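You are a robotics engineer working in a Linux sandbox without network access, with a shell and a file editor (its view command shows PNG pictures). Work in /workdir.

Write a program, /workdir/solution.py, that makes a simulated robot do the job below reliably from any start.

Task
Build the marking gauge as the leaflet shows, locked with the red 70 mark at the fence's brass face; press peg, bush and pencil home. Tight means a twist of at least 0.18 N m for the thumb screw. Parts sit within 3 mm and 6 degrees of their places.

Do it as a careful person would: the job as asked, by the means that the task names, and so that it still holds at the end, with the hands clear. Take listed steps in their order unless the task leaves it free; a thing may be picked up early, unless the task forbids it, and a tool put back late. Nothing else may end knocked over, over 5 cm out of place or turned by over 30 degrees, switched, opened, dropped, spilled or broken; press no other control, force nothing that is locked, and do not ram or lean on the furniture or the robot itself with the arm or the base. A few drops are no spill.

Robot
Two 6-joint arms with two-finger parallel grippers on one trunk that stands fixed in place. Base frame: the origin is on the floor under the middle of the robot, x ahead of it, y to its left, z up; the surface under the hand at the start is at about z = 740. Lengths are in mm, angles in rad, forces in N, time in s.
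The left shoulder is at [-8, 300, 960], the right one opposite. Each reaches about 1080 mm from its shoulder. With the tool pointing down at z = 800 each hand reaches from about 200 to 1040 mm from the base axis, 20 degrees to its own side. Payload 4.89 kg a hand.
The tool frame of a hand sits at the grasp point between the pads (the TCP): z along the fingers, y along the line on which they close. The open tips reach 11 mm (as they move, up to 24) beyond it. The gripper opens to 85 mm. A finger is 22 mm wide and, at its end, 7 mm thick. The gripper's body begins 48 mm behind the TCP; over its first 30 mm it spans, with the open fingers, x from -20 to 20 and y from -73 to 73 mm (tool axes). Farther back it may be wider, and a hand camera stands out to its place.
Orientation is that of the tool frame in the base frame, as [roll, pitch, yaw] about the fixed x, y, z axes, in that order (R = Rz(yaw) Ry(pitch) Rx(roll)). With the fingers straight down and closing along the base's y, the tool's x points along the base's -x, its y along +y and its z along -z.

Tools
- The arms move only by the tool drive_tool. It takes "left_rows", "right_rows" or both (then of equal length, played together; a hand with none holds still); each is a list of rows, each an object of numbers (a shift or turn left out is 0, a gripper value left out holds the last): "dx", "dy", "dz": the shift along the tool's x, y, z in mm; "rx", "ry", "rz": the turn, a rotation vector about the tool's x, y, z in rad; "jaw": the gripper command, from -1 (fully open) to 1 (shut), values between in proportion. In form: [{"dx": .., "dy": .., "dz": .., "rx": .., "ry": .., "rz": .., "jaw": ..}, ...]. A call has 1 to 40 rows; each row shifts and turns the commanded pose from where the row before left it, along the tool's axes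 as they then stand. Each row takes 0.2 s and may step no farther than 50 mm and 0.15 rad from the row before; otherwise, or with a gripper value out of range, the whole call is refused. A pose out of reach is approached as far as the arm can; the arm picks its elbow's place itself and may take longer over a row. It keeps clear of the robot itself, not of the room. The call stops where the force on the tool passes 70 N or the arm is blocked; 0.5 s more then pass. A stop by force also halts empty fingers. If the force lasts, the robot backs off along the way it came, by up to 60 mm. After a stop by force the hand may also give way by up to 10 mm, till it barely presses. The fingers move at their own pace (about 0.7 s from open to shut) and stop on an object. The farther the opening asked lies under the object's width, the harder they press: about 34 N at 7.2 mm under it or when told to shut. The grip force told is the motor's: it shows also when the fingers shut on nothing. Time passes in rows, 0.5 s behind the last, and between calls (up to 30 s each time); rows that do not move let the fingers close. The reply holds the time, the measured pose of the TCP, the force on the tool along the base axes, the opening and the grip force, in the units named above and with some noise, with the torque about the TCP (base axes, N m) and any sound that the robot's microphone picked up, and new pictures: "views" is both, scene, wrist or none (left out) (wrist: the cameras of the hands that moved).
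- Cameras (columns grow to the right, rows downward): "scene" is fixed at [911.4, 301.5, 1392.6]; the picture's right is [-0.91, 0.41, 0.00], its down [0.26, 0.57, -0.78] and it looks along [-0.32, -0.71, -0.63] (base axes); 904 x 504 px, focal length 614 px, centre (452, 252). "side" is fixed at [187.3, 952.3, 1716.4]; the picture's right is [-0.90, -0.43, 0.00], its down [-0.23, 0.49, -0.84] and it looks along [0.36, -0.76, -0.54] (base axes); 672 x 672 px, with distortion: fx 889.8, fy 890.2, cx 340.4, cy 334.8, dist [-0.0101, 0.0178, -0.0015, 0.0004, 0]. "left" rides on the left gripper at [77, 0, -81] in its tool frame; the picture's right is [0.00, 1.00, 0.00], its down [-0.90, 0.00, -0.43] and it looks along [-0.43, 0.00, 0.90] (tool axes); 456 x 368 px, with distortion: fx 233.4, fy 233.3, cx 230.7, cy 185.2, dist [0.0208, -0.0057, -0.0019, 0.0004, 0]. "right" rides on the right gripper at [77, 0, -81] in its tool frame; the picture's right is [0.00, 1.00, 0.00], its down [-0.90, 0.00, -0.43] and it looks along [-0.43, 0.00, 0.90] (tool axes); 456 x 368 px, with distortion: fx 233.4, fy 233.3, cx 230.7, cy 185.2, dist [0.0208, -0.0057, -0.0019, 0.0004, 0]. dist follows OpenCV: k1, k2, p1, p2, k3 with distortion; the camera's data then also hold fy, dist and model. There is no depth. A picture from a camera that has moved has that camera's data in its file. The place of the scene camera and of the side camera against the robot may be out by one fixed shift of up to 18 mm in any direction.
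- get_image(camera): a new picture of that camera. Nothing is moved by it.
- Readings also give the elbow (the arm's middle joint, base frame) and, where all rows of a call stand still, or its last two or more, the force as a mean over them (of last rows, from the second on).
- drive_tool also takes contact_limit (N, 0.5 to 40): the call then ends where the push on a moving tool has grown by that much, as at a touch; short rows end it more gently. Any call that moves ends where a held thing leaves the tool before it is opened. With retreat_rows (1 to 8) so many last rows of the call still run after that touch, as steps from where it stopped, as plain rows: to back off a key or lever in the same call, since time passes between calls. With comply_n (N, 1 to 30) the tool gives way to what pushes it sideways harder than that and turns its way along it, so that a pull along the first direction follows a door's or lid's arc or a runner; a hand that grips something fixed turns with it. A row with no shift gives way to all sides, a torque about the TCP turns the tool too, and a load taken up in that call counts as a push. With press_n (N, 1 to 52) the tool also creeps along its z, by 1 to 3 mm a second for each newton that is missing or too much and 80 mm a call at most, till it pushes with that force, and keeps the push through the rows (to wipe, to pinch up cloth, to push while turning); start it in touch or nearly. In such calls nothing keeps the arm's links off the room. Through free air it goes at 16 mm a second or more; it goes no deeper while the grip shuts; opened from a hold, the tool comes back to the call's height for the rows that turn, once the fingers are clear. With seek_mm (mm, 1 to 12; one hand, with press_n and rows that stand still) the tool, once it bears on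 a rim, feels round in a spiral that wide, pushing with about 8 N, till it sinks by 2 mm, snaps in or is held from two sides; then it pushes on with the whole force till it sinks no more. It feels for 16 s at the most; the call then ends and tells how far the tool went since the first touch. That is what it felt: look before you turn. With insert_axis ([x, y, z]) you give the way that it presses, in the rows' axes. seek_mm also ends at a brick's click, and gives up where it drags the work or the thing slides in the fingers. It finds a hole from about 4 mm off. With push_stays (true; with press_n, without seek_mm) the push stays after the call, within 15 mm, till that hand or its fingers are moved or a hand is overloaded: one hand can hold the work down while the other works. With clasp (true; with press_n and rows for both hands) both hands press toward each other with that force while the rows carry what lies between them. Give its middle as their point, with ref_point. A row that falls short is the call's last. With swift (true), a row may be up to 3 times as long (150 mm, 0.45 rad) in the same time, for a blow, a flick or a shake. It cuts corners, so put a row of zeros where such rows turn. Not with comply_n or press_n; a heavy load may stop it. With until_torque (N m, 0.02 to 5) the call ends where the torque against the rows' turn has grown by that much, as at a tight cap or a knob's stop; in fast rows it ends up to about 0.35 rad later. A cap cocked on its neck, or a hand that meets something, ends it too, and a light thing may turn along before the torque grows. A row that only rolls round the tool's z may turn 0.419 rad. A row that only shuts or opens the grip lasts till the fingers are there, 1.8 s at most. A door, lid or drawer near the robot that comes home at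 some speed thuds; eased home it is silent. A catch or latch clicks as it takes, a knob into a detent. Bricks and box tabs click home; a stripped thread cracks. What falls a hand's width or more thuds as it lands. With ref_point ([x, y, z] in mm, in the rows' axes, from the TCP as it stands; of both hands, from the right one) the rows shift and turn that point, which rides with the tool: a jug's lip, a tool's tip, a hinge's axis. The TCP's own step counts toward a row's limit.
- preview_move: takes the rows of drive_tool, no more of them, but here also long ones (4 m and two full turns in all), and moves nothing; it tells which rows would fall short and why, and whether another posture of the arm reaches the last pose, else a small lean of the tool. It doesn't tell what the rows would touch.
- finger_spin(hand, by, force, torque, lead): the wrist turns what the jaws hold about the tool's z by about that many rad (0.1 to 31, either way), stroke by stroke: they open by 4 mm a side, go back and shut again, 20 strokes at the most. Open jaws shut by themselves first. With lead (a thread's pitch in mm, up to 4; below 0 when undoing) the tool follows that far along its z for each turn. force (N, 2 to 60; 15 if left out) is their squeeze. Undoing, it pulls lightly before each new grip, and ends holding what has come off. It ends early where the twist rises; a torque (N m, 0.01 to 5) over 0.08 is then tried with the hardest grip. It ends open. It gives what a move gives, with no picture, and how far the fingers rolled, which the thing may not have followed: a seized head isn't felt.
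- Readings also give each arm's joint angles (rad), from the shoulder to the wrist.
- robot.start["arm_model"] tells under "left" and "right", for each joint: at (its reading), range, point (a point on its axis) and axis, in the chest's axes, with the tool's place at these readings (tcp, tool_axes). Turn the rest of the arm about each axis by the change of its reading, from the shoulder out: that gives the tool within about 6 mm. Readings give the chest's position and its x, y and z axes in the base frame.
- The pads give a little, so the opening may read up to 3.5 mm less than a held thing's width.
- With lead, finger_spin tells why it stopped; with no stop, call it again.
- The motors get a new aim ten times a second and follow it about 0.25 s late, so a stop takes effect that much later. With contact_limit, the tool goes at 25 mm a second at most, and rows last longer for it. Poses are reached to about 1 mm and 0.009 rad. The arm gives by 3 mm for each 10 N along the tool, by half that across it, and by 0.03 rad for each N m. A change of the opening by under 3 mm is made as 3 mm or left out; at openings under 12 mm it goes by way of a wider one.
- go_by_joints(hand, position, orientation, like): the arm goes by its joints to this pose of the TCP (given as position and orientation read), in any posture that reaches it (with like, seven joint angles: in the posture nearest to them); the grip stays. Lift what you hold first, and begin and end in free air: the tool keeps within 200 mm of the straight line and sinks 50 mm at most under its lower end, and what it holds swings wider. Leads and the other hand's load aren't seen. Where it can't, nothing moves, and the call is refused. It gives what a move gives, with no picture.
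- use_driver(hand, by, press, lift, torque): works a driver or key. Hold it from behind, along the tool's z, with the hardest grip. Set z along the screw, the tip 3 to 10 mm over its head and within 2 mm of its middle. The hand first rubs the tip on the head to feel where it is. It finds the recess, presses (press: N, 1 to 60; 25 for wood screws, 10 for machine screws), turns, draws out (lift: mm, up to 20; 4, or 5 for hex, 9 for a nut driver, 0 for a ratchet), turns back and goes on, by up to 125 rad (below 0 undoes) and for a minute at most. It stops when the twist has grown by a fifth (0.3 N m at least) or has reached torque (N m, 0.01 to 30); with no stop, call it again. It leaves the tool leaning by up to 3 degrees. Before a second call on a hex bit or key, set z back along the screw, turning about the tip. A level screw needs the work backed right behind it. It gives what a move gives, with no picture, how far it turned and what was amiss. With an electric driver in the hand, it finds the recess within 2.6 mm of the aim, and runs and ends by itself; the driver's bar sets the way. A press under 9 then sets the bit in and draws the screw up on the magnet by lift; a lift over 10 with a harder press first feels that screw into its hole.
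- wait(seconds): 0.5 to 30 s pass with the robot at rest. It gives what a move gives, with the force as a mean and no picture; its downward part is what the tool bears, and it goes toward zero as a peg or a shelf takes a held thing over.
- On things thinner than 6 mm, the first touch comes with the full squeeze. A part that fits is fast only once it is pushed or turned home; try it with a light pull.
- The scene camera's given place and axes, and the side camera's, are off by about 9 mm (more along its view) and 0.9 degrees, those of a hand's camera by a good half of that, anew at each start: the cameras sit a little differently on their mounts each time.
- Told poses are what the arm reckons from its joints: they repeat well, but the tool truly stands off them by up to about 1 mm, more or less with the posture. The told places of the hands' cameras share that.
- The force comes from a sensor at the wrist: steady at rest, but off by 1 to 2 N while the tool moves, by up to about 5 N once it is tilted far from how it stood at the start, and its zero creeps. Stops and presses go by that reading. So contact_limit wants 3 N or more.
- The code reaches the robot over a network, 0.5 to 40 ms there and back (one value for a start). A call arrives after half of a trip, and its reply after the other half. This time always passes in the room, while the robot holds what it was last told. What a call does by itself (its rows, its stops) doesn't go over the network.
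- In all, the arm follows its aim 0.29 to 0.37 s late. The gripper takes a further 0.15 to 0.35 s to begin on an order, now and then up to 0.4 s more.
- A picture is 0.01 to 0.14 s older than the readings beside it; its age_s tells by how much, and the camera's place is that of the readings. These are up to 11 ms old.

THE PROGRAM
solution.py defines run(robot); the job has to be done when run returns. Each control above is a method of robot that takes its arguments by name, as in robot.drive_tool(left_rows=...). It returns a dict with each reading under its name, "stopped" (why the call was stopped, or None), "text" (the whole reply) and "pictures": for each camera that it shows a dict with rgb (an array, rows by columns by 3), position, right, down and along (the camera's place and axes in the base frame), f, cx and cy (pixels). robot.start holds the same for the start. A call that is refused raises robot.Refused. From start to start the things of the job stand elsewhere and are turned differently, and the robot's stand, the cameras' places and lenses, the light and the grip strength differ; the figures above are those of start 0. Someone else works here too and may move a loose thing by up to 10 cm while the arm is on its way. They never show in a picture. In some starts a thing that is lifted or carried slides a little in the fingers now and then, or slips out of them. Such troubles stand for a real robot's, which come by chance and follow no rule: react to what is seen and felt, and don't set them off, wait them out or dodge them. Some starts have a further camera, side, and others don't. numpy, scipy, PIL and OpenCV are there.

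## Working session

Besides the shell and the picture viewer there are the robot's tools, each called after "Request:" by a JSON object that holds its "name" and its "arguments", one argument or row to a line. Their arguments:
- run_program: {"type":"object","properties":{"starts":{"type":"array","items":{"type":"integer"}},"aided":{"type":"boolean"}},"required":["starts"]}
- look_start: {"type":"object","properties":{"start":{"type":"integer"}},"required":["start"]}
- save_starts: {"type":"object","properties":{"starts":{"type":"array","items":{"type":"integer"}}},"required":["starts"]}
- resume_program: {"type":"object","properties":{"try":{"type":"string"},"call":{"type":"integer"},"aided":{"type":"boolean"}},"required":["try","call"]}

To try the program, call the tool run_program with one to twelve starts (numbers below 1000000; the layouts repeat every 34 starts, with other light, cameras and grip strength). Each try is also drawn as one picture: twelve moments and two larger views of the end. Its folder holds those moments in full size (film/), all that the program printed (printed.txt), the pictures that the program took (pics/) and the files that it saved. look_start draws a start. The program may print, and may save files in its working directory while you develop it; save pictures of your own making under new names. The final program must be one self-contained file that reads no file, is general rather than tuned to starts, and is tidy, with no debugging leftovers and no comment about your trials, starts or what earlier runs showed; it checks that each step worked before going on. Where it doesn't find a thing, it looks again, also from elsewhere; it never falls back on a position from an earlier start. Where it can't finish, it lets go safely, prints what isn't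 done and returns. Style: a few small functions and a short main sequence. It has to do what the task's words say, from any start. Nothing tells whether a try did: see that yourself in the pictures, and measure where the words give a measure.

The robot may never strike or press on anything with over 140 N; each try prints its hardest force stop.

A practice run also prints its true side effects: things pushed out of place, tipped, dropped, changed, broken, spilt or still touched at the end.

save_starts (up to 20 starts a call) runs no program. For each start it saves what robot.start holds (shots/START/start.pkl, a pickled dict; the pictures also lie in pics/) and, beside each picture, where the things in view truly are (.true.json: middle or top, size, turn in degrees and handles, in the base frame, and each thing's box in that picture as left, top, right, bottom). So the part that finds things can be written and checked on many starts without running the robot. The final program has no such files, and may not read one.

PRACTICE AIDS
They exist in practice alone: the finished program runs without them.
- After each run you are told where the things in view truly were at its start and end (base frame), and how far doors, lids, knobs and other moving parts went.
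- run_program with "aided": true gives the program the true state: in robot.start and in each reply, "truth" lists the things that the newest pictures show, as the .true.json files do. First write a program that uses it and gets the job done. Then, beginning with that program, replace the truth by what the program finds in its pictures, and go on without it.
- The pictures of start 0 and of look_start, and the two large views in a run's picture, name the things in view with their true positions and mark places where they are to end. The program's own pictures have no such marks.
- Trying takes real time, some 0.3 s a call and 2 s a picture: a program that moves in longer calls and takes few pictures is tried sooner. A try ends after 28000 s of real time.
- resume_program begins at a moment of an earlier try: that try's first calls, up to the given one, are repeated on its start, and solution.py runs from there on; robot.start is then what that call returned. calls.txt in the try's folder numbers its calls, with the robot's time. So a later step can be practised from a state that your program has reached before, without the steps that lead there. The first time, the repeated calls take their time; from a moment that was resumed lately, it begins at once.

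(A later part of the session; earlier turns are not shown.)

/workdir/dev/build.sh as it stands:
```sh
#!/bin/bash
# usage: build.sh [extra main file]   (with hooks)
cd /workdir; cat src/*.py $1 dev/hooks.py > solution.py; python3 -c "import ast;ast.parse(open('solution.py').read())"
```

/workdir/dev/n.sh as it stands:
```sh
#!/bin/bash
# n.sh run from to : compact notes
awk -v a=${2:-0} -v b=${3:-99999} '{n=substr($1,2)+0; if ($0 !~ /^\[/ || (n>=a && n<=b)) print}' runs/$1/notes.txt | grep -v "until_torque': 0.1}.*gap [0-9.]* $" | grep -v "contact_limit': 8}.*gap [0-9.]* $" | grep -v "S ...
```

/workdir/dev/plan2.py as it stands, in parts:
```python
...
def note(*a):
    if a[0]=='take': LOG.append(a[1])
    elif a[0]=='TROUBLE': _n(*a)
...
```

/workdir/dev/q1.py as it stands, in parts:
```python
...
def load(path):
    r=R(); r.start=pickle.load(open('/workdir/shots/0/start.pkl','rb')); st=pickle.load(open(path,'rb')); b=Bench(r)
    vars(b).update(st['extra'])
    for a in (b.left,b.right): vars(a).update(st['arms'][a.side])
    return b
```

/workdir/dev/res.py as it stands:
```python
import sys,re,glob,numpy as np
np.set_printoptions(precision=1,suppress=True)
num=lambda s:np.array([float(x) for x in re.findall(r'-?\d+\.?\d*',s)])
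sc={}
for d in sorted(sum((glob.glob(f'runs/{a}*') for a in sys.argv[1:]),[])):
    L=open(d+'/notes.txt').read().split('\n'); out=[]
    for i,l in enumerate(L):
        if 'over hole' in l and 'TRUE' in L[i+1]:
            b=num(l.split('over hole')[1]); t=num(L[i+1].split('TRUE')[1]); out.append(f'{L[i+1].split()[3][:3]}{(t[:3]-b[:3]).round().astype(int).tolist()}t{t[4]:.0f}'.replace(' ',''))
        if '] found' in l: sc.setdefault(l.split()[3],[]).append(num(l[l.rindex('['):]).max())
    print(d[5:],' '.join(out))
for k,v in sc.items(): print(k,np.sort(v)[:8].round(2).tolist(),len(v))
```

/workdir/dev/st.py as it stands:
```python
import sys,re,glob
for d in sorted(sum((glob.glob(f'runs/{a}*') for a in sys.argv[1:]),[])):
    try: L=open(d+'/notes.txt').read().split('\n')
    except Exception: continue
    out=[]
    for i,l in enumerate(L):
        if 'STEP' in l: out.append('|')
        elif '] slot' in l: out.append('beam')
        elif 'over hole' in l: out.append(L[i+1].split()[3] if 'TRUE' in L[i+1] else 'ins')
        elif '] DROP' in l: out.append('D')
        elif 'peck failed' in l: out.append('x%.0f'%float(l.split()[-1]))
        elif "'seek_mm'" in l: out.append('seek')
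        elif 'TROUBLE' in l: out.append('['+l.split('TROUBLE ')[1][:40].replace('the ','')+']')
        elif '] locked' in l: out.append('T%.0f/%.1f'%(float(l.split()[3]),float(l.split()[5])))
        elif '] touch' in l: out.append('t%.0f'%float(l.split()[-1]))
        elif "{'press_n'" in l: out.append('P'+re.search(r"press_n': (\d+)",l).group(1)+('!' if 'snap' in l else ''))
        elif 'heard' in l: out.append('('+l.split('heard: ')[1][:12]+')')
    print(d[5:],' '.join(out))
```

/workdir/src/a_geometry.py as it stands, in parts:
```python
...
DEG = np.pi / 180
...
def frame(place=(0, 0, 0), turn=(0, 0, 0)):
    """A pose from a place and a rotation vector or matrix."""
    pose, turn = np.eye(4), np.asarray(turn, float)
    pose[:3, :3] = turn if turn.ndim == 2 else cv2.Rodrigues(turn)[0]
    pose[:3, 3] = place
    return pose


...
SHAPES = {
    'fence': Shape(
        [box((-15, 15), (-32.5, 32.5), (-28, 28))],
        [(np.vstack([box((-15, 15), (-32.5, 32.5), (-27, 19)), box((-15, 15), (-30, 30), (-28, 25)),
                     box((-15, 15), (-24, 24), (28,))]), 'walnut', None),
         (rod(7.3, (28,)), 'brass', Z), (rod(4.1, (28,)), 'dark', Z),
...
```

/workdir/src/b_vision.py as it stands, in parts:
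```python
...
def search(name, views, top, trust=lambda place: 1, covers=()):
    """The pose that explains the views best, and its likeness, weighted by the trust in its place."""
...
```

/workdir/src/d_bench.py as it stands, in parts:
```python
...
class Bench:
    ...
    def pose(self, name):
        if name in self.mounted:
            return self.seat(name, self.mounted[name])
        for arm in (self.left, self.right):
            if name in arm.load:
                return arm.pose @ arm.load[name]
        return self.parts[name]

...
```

Request:
{"name": "run_program", "arguments": {
  "starts": [50,55,57,59,60,62,63,64,65,67,76,69],
  "aided": true
}}

```text
start 50: the program ran to its end; ended at 544 s after 365 calls; force stops 0; side effects: none; picture: runs/036_start50/film.png
truly, at the start (base frame, mm): gauge fence middle [609.0, -265.0, 768.0], turned 108.0 degrees; gauge beam middle [697.0, -110.0, 749.0], turned 111.0 degrees; thumb screw middle [639.0, -413.0, 753.0], turned -87.0 degrees; stop peg middle [785.0, -453.0, 775.0], turned -90.0 degrees; pencil bush middle [709.0, -438.0, 750.0], turned -57.0 degrees; pencil stub middle [784.0, -410.0, 786.0], turned -90.0 degrees; orange nail tin middle [650.0, 52.0, 769.0], turned -113.0 degrees; handle knob middle [580.0, 90.0, 751.0], turned -90.0 degrees; yellow nail tin middle [650.0, 130.0, 769.0], turned -130.0 degrees; black nail tin middle [728.0, 52.0, 769.0], turned -79.0 degrees
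truly, at the end (base frame, mm): gauge fence middle [455.0, -234.0, 768.0], turned -88.0 degrees; gauge beam middle [455.0, -234.0, 767.0], turned -88.0 degrees; thumb screw middle [455.0, -234.0, 797.0], turned -78.0 degrees; stop peg middle [453.0, -149.0, 776.0], turned 34.0 degrees; pencil bush middle [458.0, -319.0, 773.0], turned 137.0 degrees; pencil stub middle [458.0, -319.0, 788.0], turned 179.0 degrees; handle knob middle [580.0, 90.0, 751.0], turned -90.0 degrees; orange nail tin middle [650.0, 52.0, 769.0], turned -113.0 degrees; yellow nail tin middle [650.0, 130.0, 769.0], turned -130.0 degrees; black nail tin middle [728.0, 52.0, 769.0], turned -79.0 degrees; white nail tin middle [728.0, 130.0, 769.0], turned -96.0 degrees; blue nail tin middle [806.0, 52.0, 769.0], turned -45.0 degrees; red nail tin middle [806.0, 130.0, 769.0], turned -62.0 degrees

start 55: the program ran to its end; ended at 599 s after 393 calls; force stops 0; side effects: none; picture: runs/036_start55/film.png
truly, at the start (base frame, mm): gauge fence middle [814.0, -235.0, 768.0], turned -55.0 degrees; gauge beam middle [820.0, -427.0, 749.0], turned 88.0 degrees; thumb screw middle [910.0, -59.0, 753.0], turned -30.0 degrees; stop peg middle [885.0, -453.0, 775.0], turned -90.0 degrees; pencil bush middle [798.0, -122.0, 750.0], turned 17.0 degrees; pencil stub middle [884.0, -411.0, 786.0], turned -90.0 degrees; handle knob middle [680.0, 90.0, 751.0], turned -90.0 degrees; orange nail tin middle [750.0, 52.0, 769.0], turned -113.0 degrees; yellow nail tin middle [750.0, 130.0, 769.0], turned -130.0 degrees; black nail tin middle [828.0, 52.0, 769.0], turned -79.0 degrees; white nail tin middle [828.0, 130.0, 769.0], turned -96.0 degrees
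truly, at the end (base frame, mm): gauge fence middle [553.0, -233.0, 768.0], turned -89.0 degrees; gauge beam middle [554.0, -234.0, 767.0], turned -89.0 degrees; thumb screw middle [553.0, -233.0, 797.0], turned 147.0 degrees; stop peg middle [552.0, -149.0, 776.0], turned 31.0 degrees; pencil bush middle [555.0, -319.0, 773.0], turned 166.0 degrees; pencil stub middle [555.0, -319.0, 788.0], turned -169.0 degrees; handle knob middle [680.0, 90.0, 751.0], turned -90.0 degrees; orange nail tin middle [750.0, 52.0, 769.0], turned -113.0 degrees; yellow nail tin middle [750.0, 130.0, 769.0], turned -130.0 degrees; black nail tin middle [828.0, 52.0, 769.0], turned -79.0 degrees; white nail tin middle [828.0, 130.0, 769.0], turned -96.0 degrees; blue nail tin middle [906.0, 52.0, 769.0], turned -45.0 degrees; red nail tin middle [906.0, 130.0, 769.0], turned -62.0 degrees
Mishap: the fence is not where it was.

start 57: the program ran to its end; ended at 587 s after 404 calls; force stops 0; side effects: none; picture: runs/036_start57/film.png
truly, at the start (base frame, mm): gauge fence middle [742.0, -224.0, 768.0], turned -140.0 degrees; gauge beam middle [707.0, -61.0, 749.0], turned 12.0 degrees; thumb screw middle [835.0, -438.0, 753.0], turned -143.0 degrees; stop peg middle [785.0, -453.0, 775.0], turned -90.0 degrees; pencil bush middle [846.0, -488.0, 750.0], turned -40.0 degrees; pencil stub middle [784.0, -411.0, 786.0], turned -90.0 degrees; handle knob middle [580.0, 90.0, 751.0], turned -90.0 degrees; orange nail tin middle [650.0, 52.0, 769.0], turned -113.0 degrees; yellow nail tin middle [650.0, 130.0, 769.0], turned -130.0 degrees; black nail tin middle [728.0, 52.0, 769.0], turned -79.0 degrees; white nail tin middle [728.0, 130.0, 769.0], turned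 -96.0 degrees
truly, at the end (base frame, mm): gauge fence middle [453.0, -233.0, 768.0], turned -89.0 degrees; gauge beam middle [453.0, -233.0, 767.0], turned -89.0 degrees; thumb screw middle [453.0, -233.0, 797.0], turned 20.0 degrees; stop peg middle [452.0, -148.0, 776.0], turned 33.0 degrees; pencil bush middle [454.0, -318.0, 773.0], turned -15.0 degrees; pencil stub middle [454.0, -318.0, 788.0], turned -166.0 degrees; handle knob middle [580.0, 90.0, 751.0], turned -90.0 degrees; orange nail tin middle [650.0, 52.0, 769.0], turned -113.0 degrees; yellow nail tin middle [650.0, 130.0, 769.0], turned -130.0 degrees; black nail tin middle [728.0, 52.0, 769.0], turned -79.0 degrees; white nail tin middle [728.0, 130.0, 769.0], turned -96.0 degrees; blue nail tin middle [806.0, 52.0, 769.0], turned -45.0 degrees; red nail tin middle [806.0, 130.0, 769.0], turned -62.0 degrees
Mishap: the screw has slipped out of the fingers.

start 59: the program ran to its end; ended at 533 s after 369 calls; force stops 0; side effects: none; picture: runs/036_start59/film.png
truly, at the start (base frame, mm): gauge fence middle [619.0, -181.0, 768.0], turned 163.0 degrees; gauge beam middle [732.0, -116.0, 749.0], turned -123.0 degrees; thumb screw middle [695.0, -312.0, 753.0], turned 160.0 degrees; stop peg middle [785.0, -453.0, 775.0], turned -90.0 degrees; pencil bush middle [702.0, -379.0, 750.0], turned -62.0 degrees; pencil stub middle [784.0, -410.0, 786.0], turned -90.0 degrees; orange nail tin middle [650.0, 52.0, 769.0], turned -113.0 degrees; handle knob middle [580.0, 90.0, 751.0], turned -90.0 degrees; yellow nail tin middle [650.0, 130.0, 769.0], turned -130.0 degrees; black nail tin middle [728.0, 52.0, 769.0], turned -79.0 degrees; white nail tin middle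 [728.0, 130.0, 769.0], turned -96.0 degrees; blue nail tin middle [806.0, 52.0, 769.0], turned -45.0 degrees; red nail tin middle [806.0, 130.0, 769.0], turned -62.0 degrees
truly, at the end (base frame, mm): gauge fence middle [456.0, -232.0, 768.0], turned -90.0 degrees; gauge beam middle [456.0, -233.0, 767.0], turned -90.0 degrees; thumb screw middle [456.0, -232.0, 797.0], turned 143.0 degrees; stop peg middle [456.0, -148.0, 776.0], turned 30.0 degrees; pencil bush middle [457.0, -318.0, 773.0], turned 140.0 degrees; pencil stub middle [457.0, -318.0, 788.0], turned 141.0 degrees; handle knob middle [580.0, 90.0, 751.0], turned -90.0 degrees; orange nail tin middle [650.0, 52.0, 769.0], turned -113.0 degrees; yellow nail tin middle [650.0, 130.0, 769.0], turned -130.0 degrees; black nail tin middle [728.0, 52.0, 769.0], turned -79.0 degrees; white nail tin middle [728.0, 130.0, 769.0], turned -96.0 degrees; blue nail tin middle [806.0, 52.0, 769.0], turned -45.0 degrees; red nail tin middle [806.0, 130.0, 769.0], turned -62.0 degrees
Mishap: the screw is not in the fingers.

start 60: the program ran to its end; ended at 557 s after 376 calls; force stops 0; side effects: none; picture: runs/036_start60/film.png
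truly, at the start (base frame, mm): gauge fence middle [670.0, -167.0, 768.0], turned 69.0 degrees; gauge beam middle [579.0, -441.0, 749.0], turned 105.0 degrees; thumb screw middle [758.0, -207.0, 753.0], turned -132.0 degrees; stop peg middle [785.0, -503.0, 775.0], turned -90.0 degrees; pencil bush middle [871.0, -497.0, 750.0], turned -19.0 degrees; pencil stub middle [784.0, -460.0, 786.0], turned -90.0 degrees; yellow nail tin middle [650.0, 80.0, 769.0], turned -130.0 degrees; orange nail tin middle [650.0, 2.0, 769.0], turned -113.0 degrees; handle knob middle [580.0, 40.0, 751.0], turned -90.0 degrees; white nail tin middle [728.0, 80.0, 769.0], turned -96.0 degrees; black nail tin middle [728.0, 2.0, 769.0], turned -79.0 degrees; red nail tin middle [806.0, 80.0, 769.0], turned -62.0 degrees; blue nail tin middle [806.0, 2.0, 769.0], turned -45.0 degrees; tote floor middle [660.0, 270.0, 747.0], turned -90.0 degrees; long divider middle [785.0, 240.0, 764.0], turned -90.0 degrees; tote side middle [825.0, 240.0, 764.0], turned -90.0 degrees
truly, at the end (base frame, mm): gauge fence middle [452.0, -233.0, 768.0], turned -91.0 degrees; gauge beam middle [452.0, -233.0, 767.0], turned -91.0 degrees; thumb screw middle [452.0, -233.0, 797.0], turned -142.0 degrees; stop peg middle [453.0, -148.0, 776.0], turned 43.0 degrees; pencil bush middle [451.0, -318.0, 773.0], turned -17.0 degrees; pencil stub middle [451.0, -318.0, 788.0], turned 10.0 degrees; handle knob middle [580.0, 40.0, 751.0], turned -90.0 degrees; orange nail tin middle [650.0, 2.0, 769.0], turned -113.0 degrees; yellow nail tin middle [650.0, 80.0, 769.0], turned -130.0 degrees; black nail tin middle [728.0, 2.0, 769.0], turned -79.0 degrees; white nail tin middle [728.0, 80.0, 769.0], turned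 -96.0 degrees; blue nail tin middle [806.0, 2.0, 769.0], turned -45.0 degrees; red nail tin middle [806.0, 80.0, 769.0], turned -62.0 degrees; tote floor middle [660.0, 270.0, 747.0], turned -90.0 degrees
Mishap: the beam has slipped out of the fingers.

start 62: the program ran to its end; ended at 630 s after 418 calls; force stops 0; side effects: none; picture: runs/036_start62/film.png
truly, at the start (base frame, mm): gauge fence middle [608.0, -292.0, 768.0], turned -84.0 degrees; gauge beam middle [604.0, -71.0, 749.0], turned 151.0 degrees; thumb screw middle [665.0, -350.0, 753.0], turned 146.0 degrees; stop peg middle [785.0, -453.0, 775.0], turned -90.0 degrees; pencil bush middle [807.0, -177.0, 750.0], turned -66.0 degrees; pencil stub middle [784.0, -411.0, 786.0], turned -90.0 degrees; orange nail tin middle [650.0, 52.0, 769.0], turned -113.0 degrees; handle knob middle [580.0, 90.0, 751.0], turned -90.0 degrees; black nail tin middle [728.0, 52.0, 769.0], turned -79.0 degrees; yellow nail tin middle [650.0, 130.0, 769.0], turned -130.0 degrees; white nail tin middle [728.0, 130.0, 769.0], turned -96.0 degrees; blue nail tin middle [806.0, 52.0, 769.0], turned -45.0 degrees; red nail tin middle [806.0, 130.0, 769.0], turned -62.0 degrees
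truly, at the end (base frame, mm): gauge fence middle [453.0, -232.0, 768.0], turned -90.0 degrees; gauge beam middle [453.0, -232.0, 767.0], turned -90.0 degrees; thumb screw middle [453.0, -232.0, 797.0], turned -84.0 degrees; stop peg middle [453.0, -147.0, 776.0], turned -79.0 degrees; pencil bush middle [454.0, -317.0, 773.0], turned 39.0 degrees; pencil stub middle [454.0, -317.0, 788.0], turned 180.0 degrees; handle knob middle [580.0, 90.0, 751.0], turned -90.0 degrees; orange nail tin middle [650.0, 52.0, 769.0], turned -113.0 degrees; yellow nail tin middle [650.0, 130.0, 769.0], turned -130.0 degrees; black nail tin middle [728.0, 52.0, 769.0], turned -79.0 degrees; white nail tin middle [728.0, 130.0, 769.0], turned -96.0 degrees; blue nail tin middle [806.0, 52.0, 769.0], turned -45.0 degrees; red nail tin middle [806.0, 130.0, 769.0], turned -62.0 degrees
Mishap: the screw is not where it was.
Mishap: the peg has slipped out of the fingers.
Mishap: the bush has slipped out of the fingers.

start 63: the program ran to its end; ended at 567 s after 361 calls; force stops 0; side effects: none; picture: runs/036_start63/film.png
truly, at the start (base frame, mm): gauge fence middle [557.0, -174.0, 768.0], turned -73.0 degrees; gauge beam middle [555.0, -439.0, 749.0], turned -16.0 degrees; thumb screw middle [746.0, -642.0, 753.0], turned -146.0 degrees; stop peg middle [735.0, -553.0, 775.0], turned -90.0 degrees; pencil bush middle [818.0, -562.0, 750.0], turned -94.0 degrees; pencil stub middle [734.0, -510.0, 786.0], turned -90.0 degrees; orange nail tin middle [600.0, -48.0, 769.0], turned -113.0 degrees; handle knob middle [530.0, -10.0, 751.0], turned -90.0 degrees; yellow nail tin middle [600.0, 30.0, 769.0], turned -130.0 degrees; black nail tin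 middle [678.0, -48.0, 769.0], turned -79.0 degrees; white nail tin middle [678.0, 30.0, 769.0], turned -96.0 degrees; blue nail tin middle [756.0, -48.0, 769.0], turned -45.0 degrees; red nail tin middle [756.0, 30.0, 769.0], turned -62.0 degrees
truly, at the end (base frame, mm): gauge fence middle [408.0, -235.0, 768.0], turned -90.0 degrees; gauge beam middle [408.0, -235.0, 767.0], turned -90.0 degrees; thumb screw middle [408.0, -235.0, 797.0], turned -68.0 degrees; stop peg middle [407.0, -150.0, 776.0], turned 15.0 degrees; pencil bush middle [408.0, -320.0, 773.0], turned -92.0 degrees; pencil stub middle [408.0, -320.0, 788.0], turned 27.0 degrees; handle knob middle [530.0, -10.0, 751.0], turned -90.0 degrees; orange nail tin middle [600.0, -48.0, 769.0], turned -113.0 degrees; yellow nail tin middle [600.0, 30.0, 769.0], turned -130.0 degrees; black nail tin middle [678.0, -48.0, 769.0], turned -79.0 degrees; white nail tin middle [678.0, 30.0, 769.0], turned -96.0 degrees; blue nail tin middle [756.0, -48.0, 769.0], turned -45.0 degrees; red nail tin middle [756.0, 30.0, 769.0], turned -62.0 degrees; tote floor middle [610.0, 220.0, 747.0], turned -90.0 degrees; long divider middle [735.0, 190.0, 764.0], turned -90.0 degrees

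start 64: the program ran to its end; ended at 519 s after 354 calls; force stops 0; side effects: none; picture: runs/036_start64/film.png
truly, at the start (base frame, mm): gauge fence middle [594.0, -446.0, 768.0], turned -1.0 degrees; gauge beam middle [686.0, -222.0, 749.0], turned 172.0 degrees; thumb screw middle [728.0, -119.0, 753.0], turned -69.0 degrees; stop peg middle [785.0, -453.0, 775.0], turned -90.0 degrees; pencil bush middle [817.0, -259.0, 750.0], turned -103.0 degrees; pencil stub middle [784.0, -410.0, 786.0], turned -90.0 degrees; handle knob middle [580.0, 90.0, 751.0], turned -90.0 degrees; orange nail tin middle [650.0, 52.0, 769.0], turned -113.0 degrees; yellow nail tin middle [650.0, 130.0, 769.0], turned -130.0 degrees; black nail tin middle [728.0, 52.0, 769.0], turned -79.0 degrees; white nail tin middle [728.0, 130.0, 769.0], turned -96.0 degrees
truly, at the end (base frame, mm): gauge fence middle [451.0, -230.0, 768.0], turned -90.0 degrees; gauge beam middle [451.0, -230.0, 767.0], turned -90.0 degrees; thumb screw middle [451.0, -230.0, 797.0], turned -64.0 degrees; stop peg middle [452.0, -145.0, 776.0], turned 30.0 degrees; pencil bush middle [451.0, -315.0, 773.0], turned 133.0 degrees; pencil stub middle [451.0, -315.0, 788.0], turned 176.0 degrees; handle knob middle [580.0, 90.0, 751.0], turned -90.0 degrees; orange nail tin middle [650.0, 52.0, 769.0], turned -113.0 degrees; yellow nail tin middle [650.0, 130.0, 769.0], turned -130.0 degrees; black nail tin middle [728.0, 52.0, 769.0], turned -79.0 degrees; white nail tin middle [728.0, 130.0, 769.0], turned -96.0 degrees; blue nail tin middle [806.0, 52.0, 769.0], turned -45.0 degrees; red nail tin middle [806.0, 130.0, 769.0], turned -62.0 degrees

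start 65: the program ran to its end; ended at 552 s after 377 calls; force stops 0; side effects: none; picture: runs/036_start65/film.png
truly, at the start (base frame, mm): gauge fence middle [539.0, -399.0, 768.0], turned 81.0 degrees; gauge beam middle [755.0, -257.0, 749.0], turned 95.0 degrees; thumb screw middle [756.0, -392.0, 753.0], turned -15.0 degrees; stop peg middle [785.0, -553.0, 775.0], turned -90.0 degrees; pencil bush middle [581.0, -332.0, 750.0], turned -160.0 degrees; pencil stub middle [784.0, -510.0, 786.0], turned -90.0 degrees; orange nail tin middle [650.0, -48.0, 769.0], turned -113.0 degrees; handle knob middle [580.0, -10.0, 751.0], turned -90.0 degrees; yellow nail tin middle [650.0, 30.0, 769.0], turned -130.0 degrees; black nail tin middle [728.0, -48.0, 769.0], turned -79.0 degrees; white nail tin middle [728.0, 30.0, 769.0], turned -96.0 degrees; blue nail tin middle [806.0, -48.0, 769.0], turned -45.0 degrees; red nail tin middle [806.0, 30.0, 769.0], turned -62.0 degrees; tote floor middle [660.0, 220.0, 747.0], turned -90.0 degrees; long divider middle [785.0, 190.0, 764.0], turned -90.0 degrees; tote side middle [825.0, 190.0, 764.0], turned -90.0 degrees
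truly, at the end (base frame, mm): gauge fence middle [455.0, -233.0, 768.0], turned -91.0 degrees; gauge beam middle [456.0, -234.0, 767.0], turned -90.0 degrees; thumb screw middle [455.0, -233.0, 797.0], turned -40.0 degrees; stop peg middle [456.0, -149.0, 776.0], turned 14.0 degrees; pencil bush middle [455.0, -319.0, 773.0], turned 136.0 degrees; pencil stub middle [455.0, -319.0, 788.0], turned -77.0 degrees; handle knob middle [580.0, -10.0, 751.0], turned -90.0 degrees; orange nail tin middle [650.0, -48.0, 769.0], turned -113.0 degrees; yellow nail tin middle [650.0, 30.0, 769.0], turned -130.0 degrees; black nail tin middle [728.0, -48.0, 769.0], turned -79.0 degrees; white nail tin middle [728.0, 30.0, 769.0], turned -96.0 degrees; blue nail tin middle [806.0, -48.0, 769.0], turned -45.0 degrees; red nail tin middle [806.0, 30.0, 769.0], turned -62.0 degrees; tote floor middle [660.0, 220.0, 747.0], turned -90.0 degrees; long divider middle [785.0, 190.0, 764.0], turned -90.0 degrees

start 67: the program ran to its end; ended at 568 s after 373 calls; force stops 0; side effects: none; picture: runs/036_start67/film.png
truly, at the start (base frame, mm): gauge fence middle [594.0, -239.0, 768.0], turned 123.0 degrees; gauge beam middle [693.0, -222.0, 749.0], turned -106.0 degrees; thumb screw middle [617.0, -478.0, 753.0], turned -123.0 degrees; stop peg middle [735.0, -553.0, 775.0], turned -90.0 degrees; pencil bush middle [779.0, -571.0, 750.0], turned -101.0 degrees; pencil stub middle [734.0, -510.0, 786.0], turned -90.0 degrees; orange nail tin middle [600.0, -48.0, 769.0], turned -113.0 degrees; yellow nail tin middle [600.0, 30.0, 769.0], turned -130.0 degrees; handle knob middle [530.0, -10.0, 751.0], turned -90.0 degrees; black nail tin middle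 [678.0, -48.0, 769.0], turned -79.0 degrees; white nail tin middle [678.0, 30.0, 769.0], turned -96.0 degrees; blue nail tin middle [756.0, -48.0, 769.0], turned -45.0 degrees; red nail tin middle [756.0, 30.0, 769.0], turned -62.0 degrees; tote floor middle [610.0, 220.0, 747.0], turned -90.0 degrees; long divider middle [735.0, 190.0, 764.0], turned -90.0 degrees; tote side middle [775.0, 190.0, 764.0], turned -90.0 degrees
truly, at the end (base frame, mm): gauge fence middle [406.0, -231.0, 768.0], turned -90.0 degrees; gauge beam middle [407.0, -231.0, 767.0], turned -89.0 degrees; thumb screw middle [406.0, -231.0, 797.0], turned -119.0 degrees; stop peg middle [406.0, -146.0, 776.0], turned 15.0 degrees; pencil bush middle [408.0, -316.0, 773.0], turned 134.0 degrees; pencil stub middle [408.0, -316.0, 788.0], turned -84.0 degrees; handle knob middle [530.0, -10.0, 751.0], turned -90.0 degrees; orange nail tin middle [600.0, -48.0, 769.0], turned -113.0 degrees; yellow nail tin middle [600.0, 30.0, 769.0], turned -130.0 degrees; black nail tin middle [678.0, -48.0, 769.0], turned -79.0 degrees; blue nail tin middle [756.0, -48.0, 769.0], turned -45.0 degrees; red nail tin middle [756.0, 30.0, 769.0], turned -62.0 degrees; tote floor middle [610.0, 220.0, 747.0], turned -90.0 degrees

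start 76: the program ran to its end; ended at 590 s after 379 calls; force stops 0; side effects: none; picture: runs/036_start76/film.png
truly, at the start (base frame, mm): gauge fence middle [747.0, -534.0, 768.0], turned 169.0 degrees; gauge beam middle [874.0, -501.0, 749.0], turned 87.0 degrees; thumb screw middle [772.0, -250.0, 753.0], turned -50.0 degrees; stop peg middle [835.0, -503.0, 775.0], turned -90.0 degrees; pencil bush middle [771.0, -431.0, 750.0], turned -175.0 degrees; pencil stub middle [834.0, -460.0, 786.0], turned -90.0 degrees; handle knob middle [630.0, 40.0, 751.0], turned -90.0 degrees; orange nail tin middle [700.0, 2.0, 769.0], turned -113.0 degrees; yellow nail tin middle [700.0, 80.0, 769.0], turned -130.0 degrees; black nail tin middle [778.0, 2.0, 769.0], turned -79.0 degrees; white nail tin middle [778.0, 80.0, 769.0], turned -96.0 degrees
truly, at the end (base frame, mm): gauge fence middle [503.0, -234.0, 768.0], turned -90.0 degrees; gauge beam middle [503.0, -234.0, 767.0], turned -90.0 degrees; thumb screw middle [503.0, -234.0, 797.0], turned 128.0 degrees; stop peg middle [503.0, -149.0, 776.0], turned 31.0 degrees; pencil bush middle [504.0, -319.0, 773.0], turned 165.0 degrees; pencil stub middle [504.0, -319.0, 788.0], turned -171.0 degrees; handle knob middle [630.0, 40.0, 751.0], turned -90.0 degrees; orange nail tin middle [700.0, 2.0, 769.0], turned -113.0 degrees; yellow nail tin middle [700.0, 80.0, 769.0], turned -130.0 degrees; black nail tin middle [778.0, 2.0, 769.0], turned -79.0 degrees; white nail tin middle [778.0, 80.0, 769.0], turned -96.0 degrees; blue nail tin middle [856.0, 2.0, 769.0], turned -45.0 degrees; red nail tin middle [856.0, 80.0, 769.0], turned -62.0 degrees; tote floor middle [710.0, 270.0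, 747.0], turned -90.0 degrees

start 69: the program ran to its end; ended at 572 s after 389 calls; force stops 0; side effects: none; picture: runs/036_start69/film.png
truly, at the start (base frame, mm): gauge fence middle [563.0, -335.0, 768.0], turned 110.0 degrees; gauge beam middle [787.0, -523.0, 749.0], turned -91.0 degrees; thumb screw middle [661.0, -339.0, 753.0], turned 104.0 degrees; stop peg middle [735.0, -553.0, 775.0], turned -90.0 degrees; pencil bush middle [602.0, -487.0, 750.0], turned -71.0 degrees; pencil stub middle [734.0, -510.0, 786.0], turned -90.0 degrees; orange nail tin middle [600.0, -48.0, 769.0], turned -113.0 degrees; yellow nail tin middle [600.0, 30.0, 769.0], turned -130.0 degrees; handle knob middle [530.0, -10.0, 751.0], turned -90.0 degrees; black nail tin middle [678.0, -48.0, 769.0], turned -79.0 degrees; white nail tin middle [678.0, 30.0, 769.0], turned -96.0 degrees; blue nail tin middle [756.0, -48.0, 769.0], turned -45.0 degrees; red nail tin middle [756.0, 30.0, 769.0], turned -62.0 degrees; tote floor middle [610.0, 220.0, 747.0], turned -90.0 degrees; long divider middle [735.0, 190.0, 764.0], turned -90.0 degrees; tote side middle [775.0, 190.0, 764.0], turned -90.0 degrees
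truly, at the end (base frame, mm): gauge fence middle [406.0, -234.0, 768.0], turned -90.0 degrees; gauge beam middle [406.0, -234.0, 767.0], turned -90.0 degrees; thumb screw middle [406.0, -234.0, 797.0], turned -120.0 degrees; stop peg middle [406.0, -149.0, 776.0], turned 12.0 degrees; pencil bush middle [406.0, -319.0, 773.0], turned -90.0 degrees; pencil stub middle [406.0, -319.0, 788.0], turned -75.0 degrees; handle knob middle [530.0, -10.0, 751.0], turned -90.0 degrees; orange nail tin middle [600.0, -48.0, 769.0], turned -113.0 degrees; yellow nail tin middle [600.0, 30.0, 769.0], turned -130.0 degrees; black nail tin middle [678.0, -48.0, 769.0], turned -79.0 degrees; white nail tin middle [678.0, 30.0, 769.0], turned -96.0 degrees; blue nail tin middle [756.0, -48.0, 769.0], turned -45.0 degrees; red nail tin middle [756.0, 30.0, 769.0], turned -62.0 degrees; tote floor middle [610.0, 220.0, 747.0], turned -90.0 degrees; long divider middle [735.0, 190.0, 764.0], turned -90.0 degrees
Mishap: the screw is not in the fingers.
```

```bash
cd /workdir && python3 dev/st.py 036; ls runs/036_start59 runs/036_start59/film; for r in 59 69; do n=$(grep "TROUBLE" runs/036_start$r/notes.txt | head -1 | sed 's/^\[\([0-9]*\).*/\1/'); W=200 dev/n.sh 036_start$r $((n-14)) $((n+14)); done
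```

```text
036_start50 | | beam | screw T29/0.8 | peg t5 P30! | | bush t-1 P30! | pencil t0 P30!
036_start55 | | [fence is not where it was] beam | screw T34/-0.6 | peg t5 P30! | | bush t-1 P30! | pencil t-0 P30!
036_start57 | | beam x3 x3 | [screw has slipped out of fingers] screw T35/0.7 | peg t6 P30! | | bush t0 P30! | pencil t1 P30!
036_start59 | | beam | [screw is not in fingers] screw T28/0.0 | peg t5 P30! | | bush t-1 P30! | pencil t-0 P30!
036_start60 | | [beam has slipped out of fingers] beam | screw T40/0.7 | peg t6 P30! | | bush t-1 P30! | pencil t0 P30!
036_start62 | | beam | [screw is not where it was] screw T29/-0.7 | [peg has slipped out of fingers] peg t5 P30! | | [bush has slipped out of fingers] bush x3 seek t-1 P30! | pencil t0 P30 P36!
036_start63 | | beam | screw T44/-0.7 | peg t6 P30! | | bush x1 seek t-2 P30! | pencil t0 P30!
036_start64 | | beam | screw T30/0.5 | peg x1 seek t3 P30! | | bush t-0 P30! | pencil t0 P30!
036_start65 | | beam | screw T34/-1.0 | peg t6 P30! | | bush t-0 P30! | pencil t1 P30!
036_start67 | | beam | screw T30/0.4 | peg t5 P30! | | bush t-1 P30! | pencil t0 P30!
036_start69 | | beam | [screw is not in fingers] screw T34/-0.4 | peg x1 seek t3 P30! | | bush t-0 P30! | pencil t0 P30!
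036_start76 | | beam | screw T33/0.5 | peg x1 seek t3 P30! | | bush t-0 P30! | pencil t-0 P30!
runs/036_start59:
calls.txt
film
film.png
log.pkl
notes.txt
pics
printed.txt
solution.py
step0.state
step1.state
step2.state
step3.state
step4.state
step5.state
step6.state

runs/036_start59/film:
00_0s.png
01_25s.png
02_52s.png
03_80s.png
04_110s.png
05_140s.png
06_179s.png
07_223s.png
08_276s.png
09_345s.png
10_432s.png
11_533s.png
[127] STEP thumb screw tight at the mark
[129] spot right fence [ 453.4 -230.3 767.9] yaw 90.3 tilt 0.1 0.86 moved [-0.3 -0.3 0. ]
[129] TRUE fence [454, -229, 768] 90 0
[129] take screw hold [-14. 0. 18.8] width 26 along [-5.7 2.1 -7.9]
[132] spot right screw [ 695. -312.5 752.8] yaw 160.4 tilt 90 0.84 moved [-0. 0.3 -0. ]
[132] TRUE screw [695, -312, 753] 160 90
[137] gripped right 0 of 26 [ 0.5 0.2 -0.3]
[139] TROUBLE the screw is not in the fingers
[147] found screw [ 758.3 -279.3 749.6] yaw -98.8 tilt 71.6 [0.95, 0, 0, 0]
[147] TRUE screw [760, -278, 750] 178 72
[149] spot right fence [ 453.2 -230.3 767.9] yaw 90.3 tilt 0.1 0.87 moved [-0.2 -0. -0. ]
[149] TRUE fence [454, -229, 768] 90 0
[149] take screw hold [-9.1 -0. 18.2] width 26 along [-0.8 -4.9 -8.7]
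[152] spot right screw [ 759.3 -278.9 749.6] yaw -99.3 tilt 71.6 0.91 moved [ 1. 0.4 -0. ]
[152] TRUE screw [760, -278, 750] 178 72
[125] spot right screw [ 660.8 -339.2 752.8] yaw 103.6 tilt 90 0.89 moved [-0.4 1. -0. ]
[125] TRUE screw [661, -339, 753] 104 90
[136] gripped right 0 of 26 [-0.9 -0.2 1.5]
[138] TROUBLE the screw is not in the fingers
[146] found screw [ 659. -262.2 752.8] yaw 94.9 tilt 90 [0.95, 0, 0, 0]
[146] TRUE screw [659, -261, 753] -175 90
[148] spot right fence [ 404.4 -230.7 767.8] yaw 89.4 tilt 0.1 0.85 moved [-0.1 0.5 -0. ]
[148] TRUE fence [405, -230, 768] 89 0
[148] take screw hold [-12.5 0. 20.5] width 26 along [-0.6 7. -7.1]
[151] spot right screw [ 658.8 -262.3 752.8] yaw 94.5 tilt 90 0.88 moved [-0.2 -0.1 -0. ]
[151] TRUE screw [659, -261, 753] -175 90
```

View /workdir/runs/036_start69/film.png

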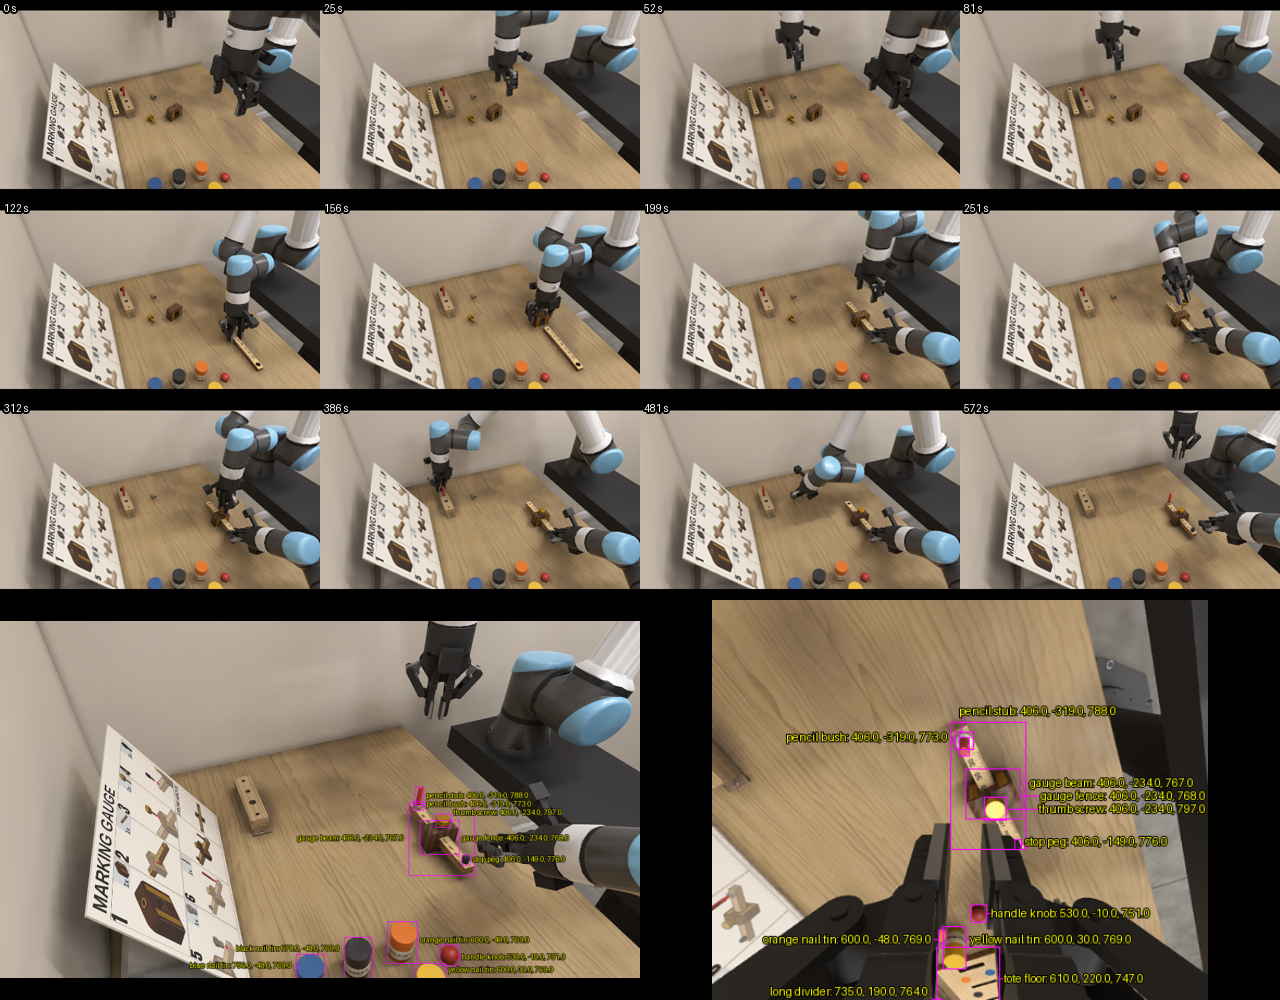

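```bash
cd /workdir && python3 dev/res.py 036 | cut -c1-260; grep -h "peck failed" -B1 -A4 runs/036_start57/notes.txt | cut -c1-170 | head -20; sed -n 1,3p runs/036_start69/calls.txt | cut -c1-200
```

```text
036_start50 scr[0,0,0]t0 peg[1,0,-1]t0 bus[0,0,0]t0 pen[-1,-1,-1]t1
036_start55 scr[1,0,-1]t0 peg[0,0,-1]t1 bus[1,-1,-1]t1 pen[-1,-1,-1]t1
036_start57 scr[0,0,1]t0 peg[0,1,-1]t0 bus[0,0,2]t1 pen[0,0,0]t1
036_start59 scr[1,0,1]t1 peg[2,1,0]t1 bus[1,-1,1]t2 pen[0,0,1]t1
036_start60 scr[1,0,0]t1 peg[2,0,1]t2 bus[0,0,1]t1 pen[0,0,1]t1
036_start62 scr[0,1,0]t1 peg[0,0,1]t1 bus[-1,0,1]t1 pen[0,-1,0]t1
036_start63 scr[0,0,-1]t0 peg[1,0,0]t1 bus[0,0,-1]t2 pen[0,0,0]t1
036_start64 scr[0,0,0]t0 peg[2,0,0]t0 bus[1,0,1]t0 pen[0,0,0]t2
036_start65 scr[0,0,1]t1 peg[2,1,1]t1 bus[0,0,2]t0 pen[2,0,0]t1
036_start67 scr[0,1,0]t0 peg[1,2,-1]t0 bus[0,-2,0]t1 pen[1,0,0]t1
036_start69 scr[0,0,0]t1 peg[1,2,1]t1 bus[1,0,1]t1 pen[1,0,0]t2
036_start76 scr[0,0,1]t0 peg[1,1,0]t0 bus[1,0,0]t0 pen[0,-1,1]t1
fence [0.78, 0.86, 0.89, 0.89, 0.91, 0.92, 0.93, 0.93] 13
beam [0.9, 0.9, 0.94, 0.97, 0.97, 0.97, 0.97, 0.97] 13
screw [0.89, 0.94, 0.95, 0.95, 0.95, 0.95, 0.95, 0.96] 16
bush [0.79, 0.79, 0.8, 0.81, 0.82, 0.82, 0.83, 0.84] 13
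peg [0.95] 1
[116 t180]     drive_tool left {'contact_limit': 9} [455.2, -23.8, 784.9] F [-0.6, -0.5, 0.5] M [0.14, -0.02, 0.11] gap 22.0 stopped in row 9 (left hand): TOUCH
[116 t180] peck failed (0, 0) 2.945380469340357
[116 t180]    TRUE beam [455.0, -118.0, 771.0] 90.0 0 {'foot_top_z': [761.0, 780.0]}
[116 t180]    TRUE fence [455.0, -233.0, 768.0] 90.0 0 {'foot_top_z': [740.0, 796.0]}
[116 t180]    TRUE beam [455.0, -118.0, 771.0] 90.0 0 {'foot_top_z': [761.0, 780.0]}
[124 t189]     drive_tool left {'contact_limit': 9} [453.1, -23.7, 784.9] F [0.0, -0.5, 0.3] M [0.11, 0.02, 0.1] gap 22.0 stopped in row 9 (left hand): TOUCH
[124 t189] peck failed (1.6, 0) 2.822694758375107
[124 t189]    TRUE beam [454.0, -118.0, 771.0] 91.0 0 {'foot_top_z': [761.0, 781.0]}
[124 t189]    TRUE fence [456.0, -233.0, 768.0] 90.0 0 {'foot_top_z': [740.0, 796.0]}
[124 t189]    TRUE beam [454.0, -118.0, 771.0] 91.0 0 {'foot_top_z': [761.0, 781.0]}
[131 t198]     drive_tool left {'contact_limit': 9} [453.2, -30.1, 781.3] F [1.2, -0.9, 1.1] M [0.11, 0.03, 0.24] gap 22.0 
1 2.6 s drive_tool
2 4.8 s drive_tool
3 7.7 s drive_tool
```

```bash
cd /workdir && cat runs/03[0-26]_*/notes.txt | grep "spot left beam\|spot right fence" | python3 -c "
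import sys,re,numpy as np
a=[]
for l in sys.stdin:
    m=np.array(re.search(r'moved \[(.*)\]',l)[1].split(),float); a.append((np.linalg.norm(m),l.strip()[:120]))
a.sort(reverse=True); print(len(a)); [print(x[1]) for x in a[:14]]"; for r in 030 031 032; do python3 dev/res.py $r | grep start | grep "[3-9]\|[0-9][0-9],\|t[0-9][0-9]" | cut -c13- | grep "[3-9]"; done
```

```text
163
[92 t154] spot left beam [399.3 -87.9 748.9] yaw 89.5 tilt 0.0 0.14 moved [-6.1  2.1 -0. ]
[305 t455] spot left beam [ 401.  -227.   767.7] yaw -90.2 tilt 0.4 0.74 moved [-3.6  2.6  0. ]
[133 t220] spot right fence [ 403.  -233.6  768.2] yaw 89.6 tilt 0.0 0.81 moved [-1.8 -3.6 -0. ]
[278 t428] spot left beam [ 456.5 -232.3  766.6] yaw -90.7 tilt 0.1 0.86 moved [ 2.3 -1.8  0. ]
[287 t411] spot left beam [ 456.3 -233.1  767.1] yaw -89.8 tilt 0.1 0.86 moved [ 2.5 -1.4  0. ]
[92 t141] spot right fence [ 405.4 -227.3  767.8] yaw 89.9 tilt 0.0 0.13 moved [0.9 2.7 0. ]
[91 t145] spot right fence [ 501.9 -231.7  768.1] yaw 90.2 tilt 0.0 0.81 moved [-2.2 -1.7 -0. ]
[350 t536] spot left beam [ 453.9 -234.3  767.1] yaw -89.3 tilt 0.0 0.86 moved [ 0.5 -2.4  0. ]
[271 t410] spot left beam [ 448.7 -233.7  766.4] yaw -90.4 tilt 0.3 0.86 moved [-0.5 -2.3  0. ]
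[283 t422] spot left beam [ 458.1 -232.2  768.4] yaw -90.4 tilt 0.1 0.86 moved [ 2.2 -0.7  0. ]
[65 t111] spot right fence [ 695.3 -153.1  767.4] yaw 100.3 tilt 0.0 -0.01 moved [-0.9 -2.1 -0. ]
[278 t431] spot left beam [ 406.7 -235.5  767.4] yaw -90.1 tilt 0.0 0.86 moved [ 1.3 -1.7  0. ]
[255 t391] spot left beam [ 454.  -229.3  767.5] yaw -90.1 tilt 0.0 0.85 moved [-1.7  1.3  0. ]
[140 t214] spot right fence [ 453.4 -231.6  766.9] yaw 90.9 tilt 0.1 0.86 moved [-1.7 -1.1  0. ]
cr[0,0,0]t0 peg[0,1,0]t0 bus[1,-2,-1]t2 pen[3,-2,22]t168 pen[0,-1,0]t1
scr[1,0,0]t1 peg[0,1,0]t1 bus[0,-1,0]t1 bus[0,-1,0]t1 bus[-1,-1,0]t3 pen[0,1,-2]t1
scr[0,0,0]t1 peg[1,0,0]t1 bus[1,0,0]t3 pen[1,0,-1]t1
```

```bash
cd /workdir && cat > dev/xslide.py <<'E'


# ---- injected in-hand slides (practice only): the program's belief is moved instead of the part
import random as _rnd
_pick=pick_up; _budget={}
def pick_up(bench,name,*a,**k):
    goal=_pick(bench,name,*a,**k); arm=bench.right
    if not _budget: _rnd.seed(int(abs(bench.top*1e4))); _budget.update(screw=1,peg=1,bush=1,pencil=1,fence=1,beam=1)
    if _budget[name] and _rnd.random()<.8:
        _budget[name]-=1
        by=arm.pose[:3,:3].T@Z*_rnd.uniform(2,8)+X*_rnd.uniform(-2,2); by[1]=0; turn=_rnd.uniform(-1,1)*(10 if SHAPES[name].round else 3)*DEG
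        arm.load[name]=frame(by,Y*turn)@arm.load[name]; note('DROP slide',name,by,turn/DEG)
    return goal
E
dev/build.sh dev/xslide.py
```

```text
(no output)
```

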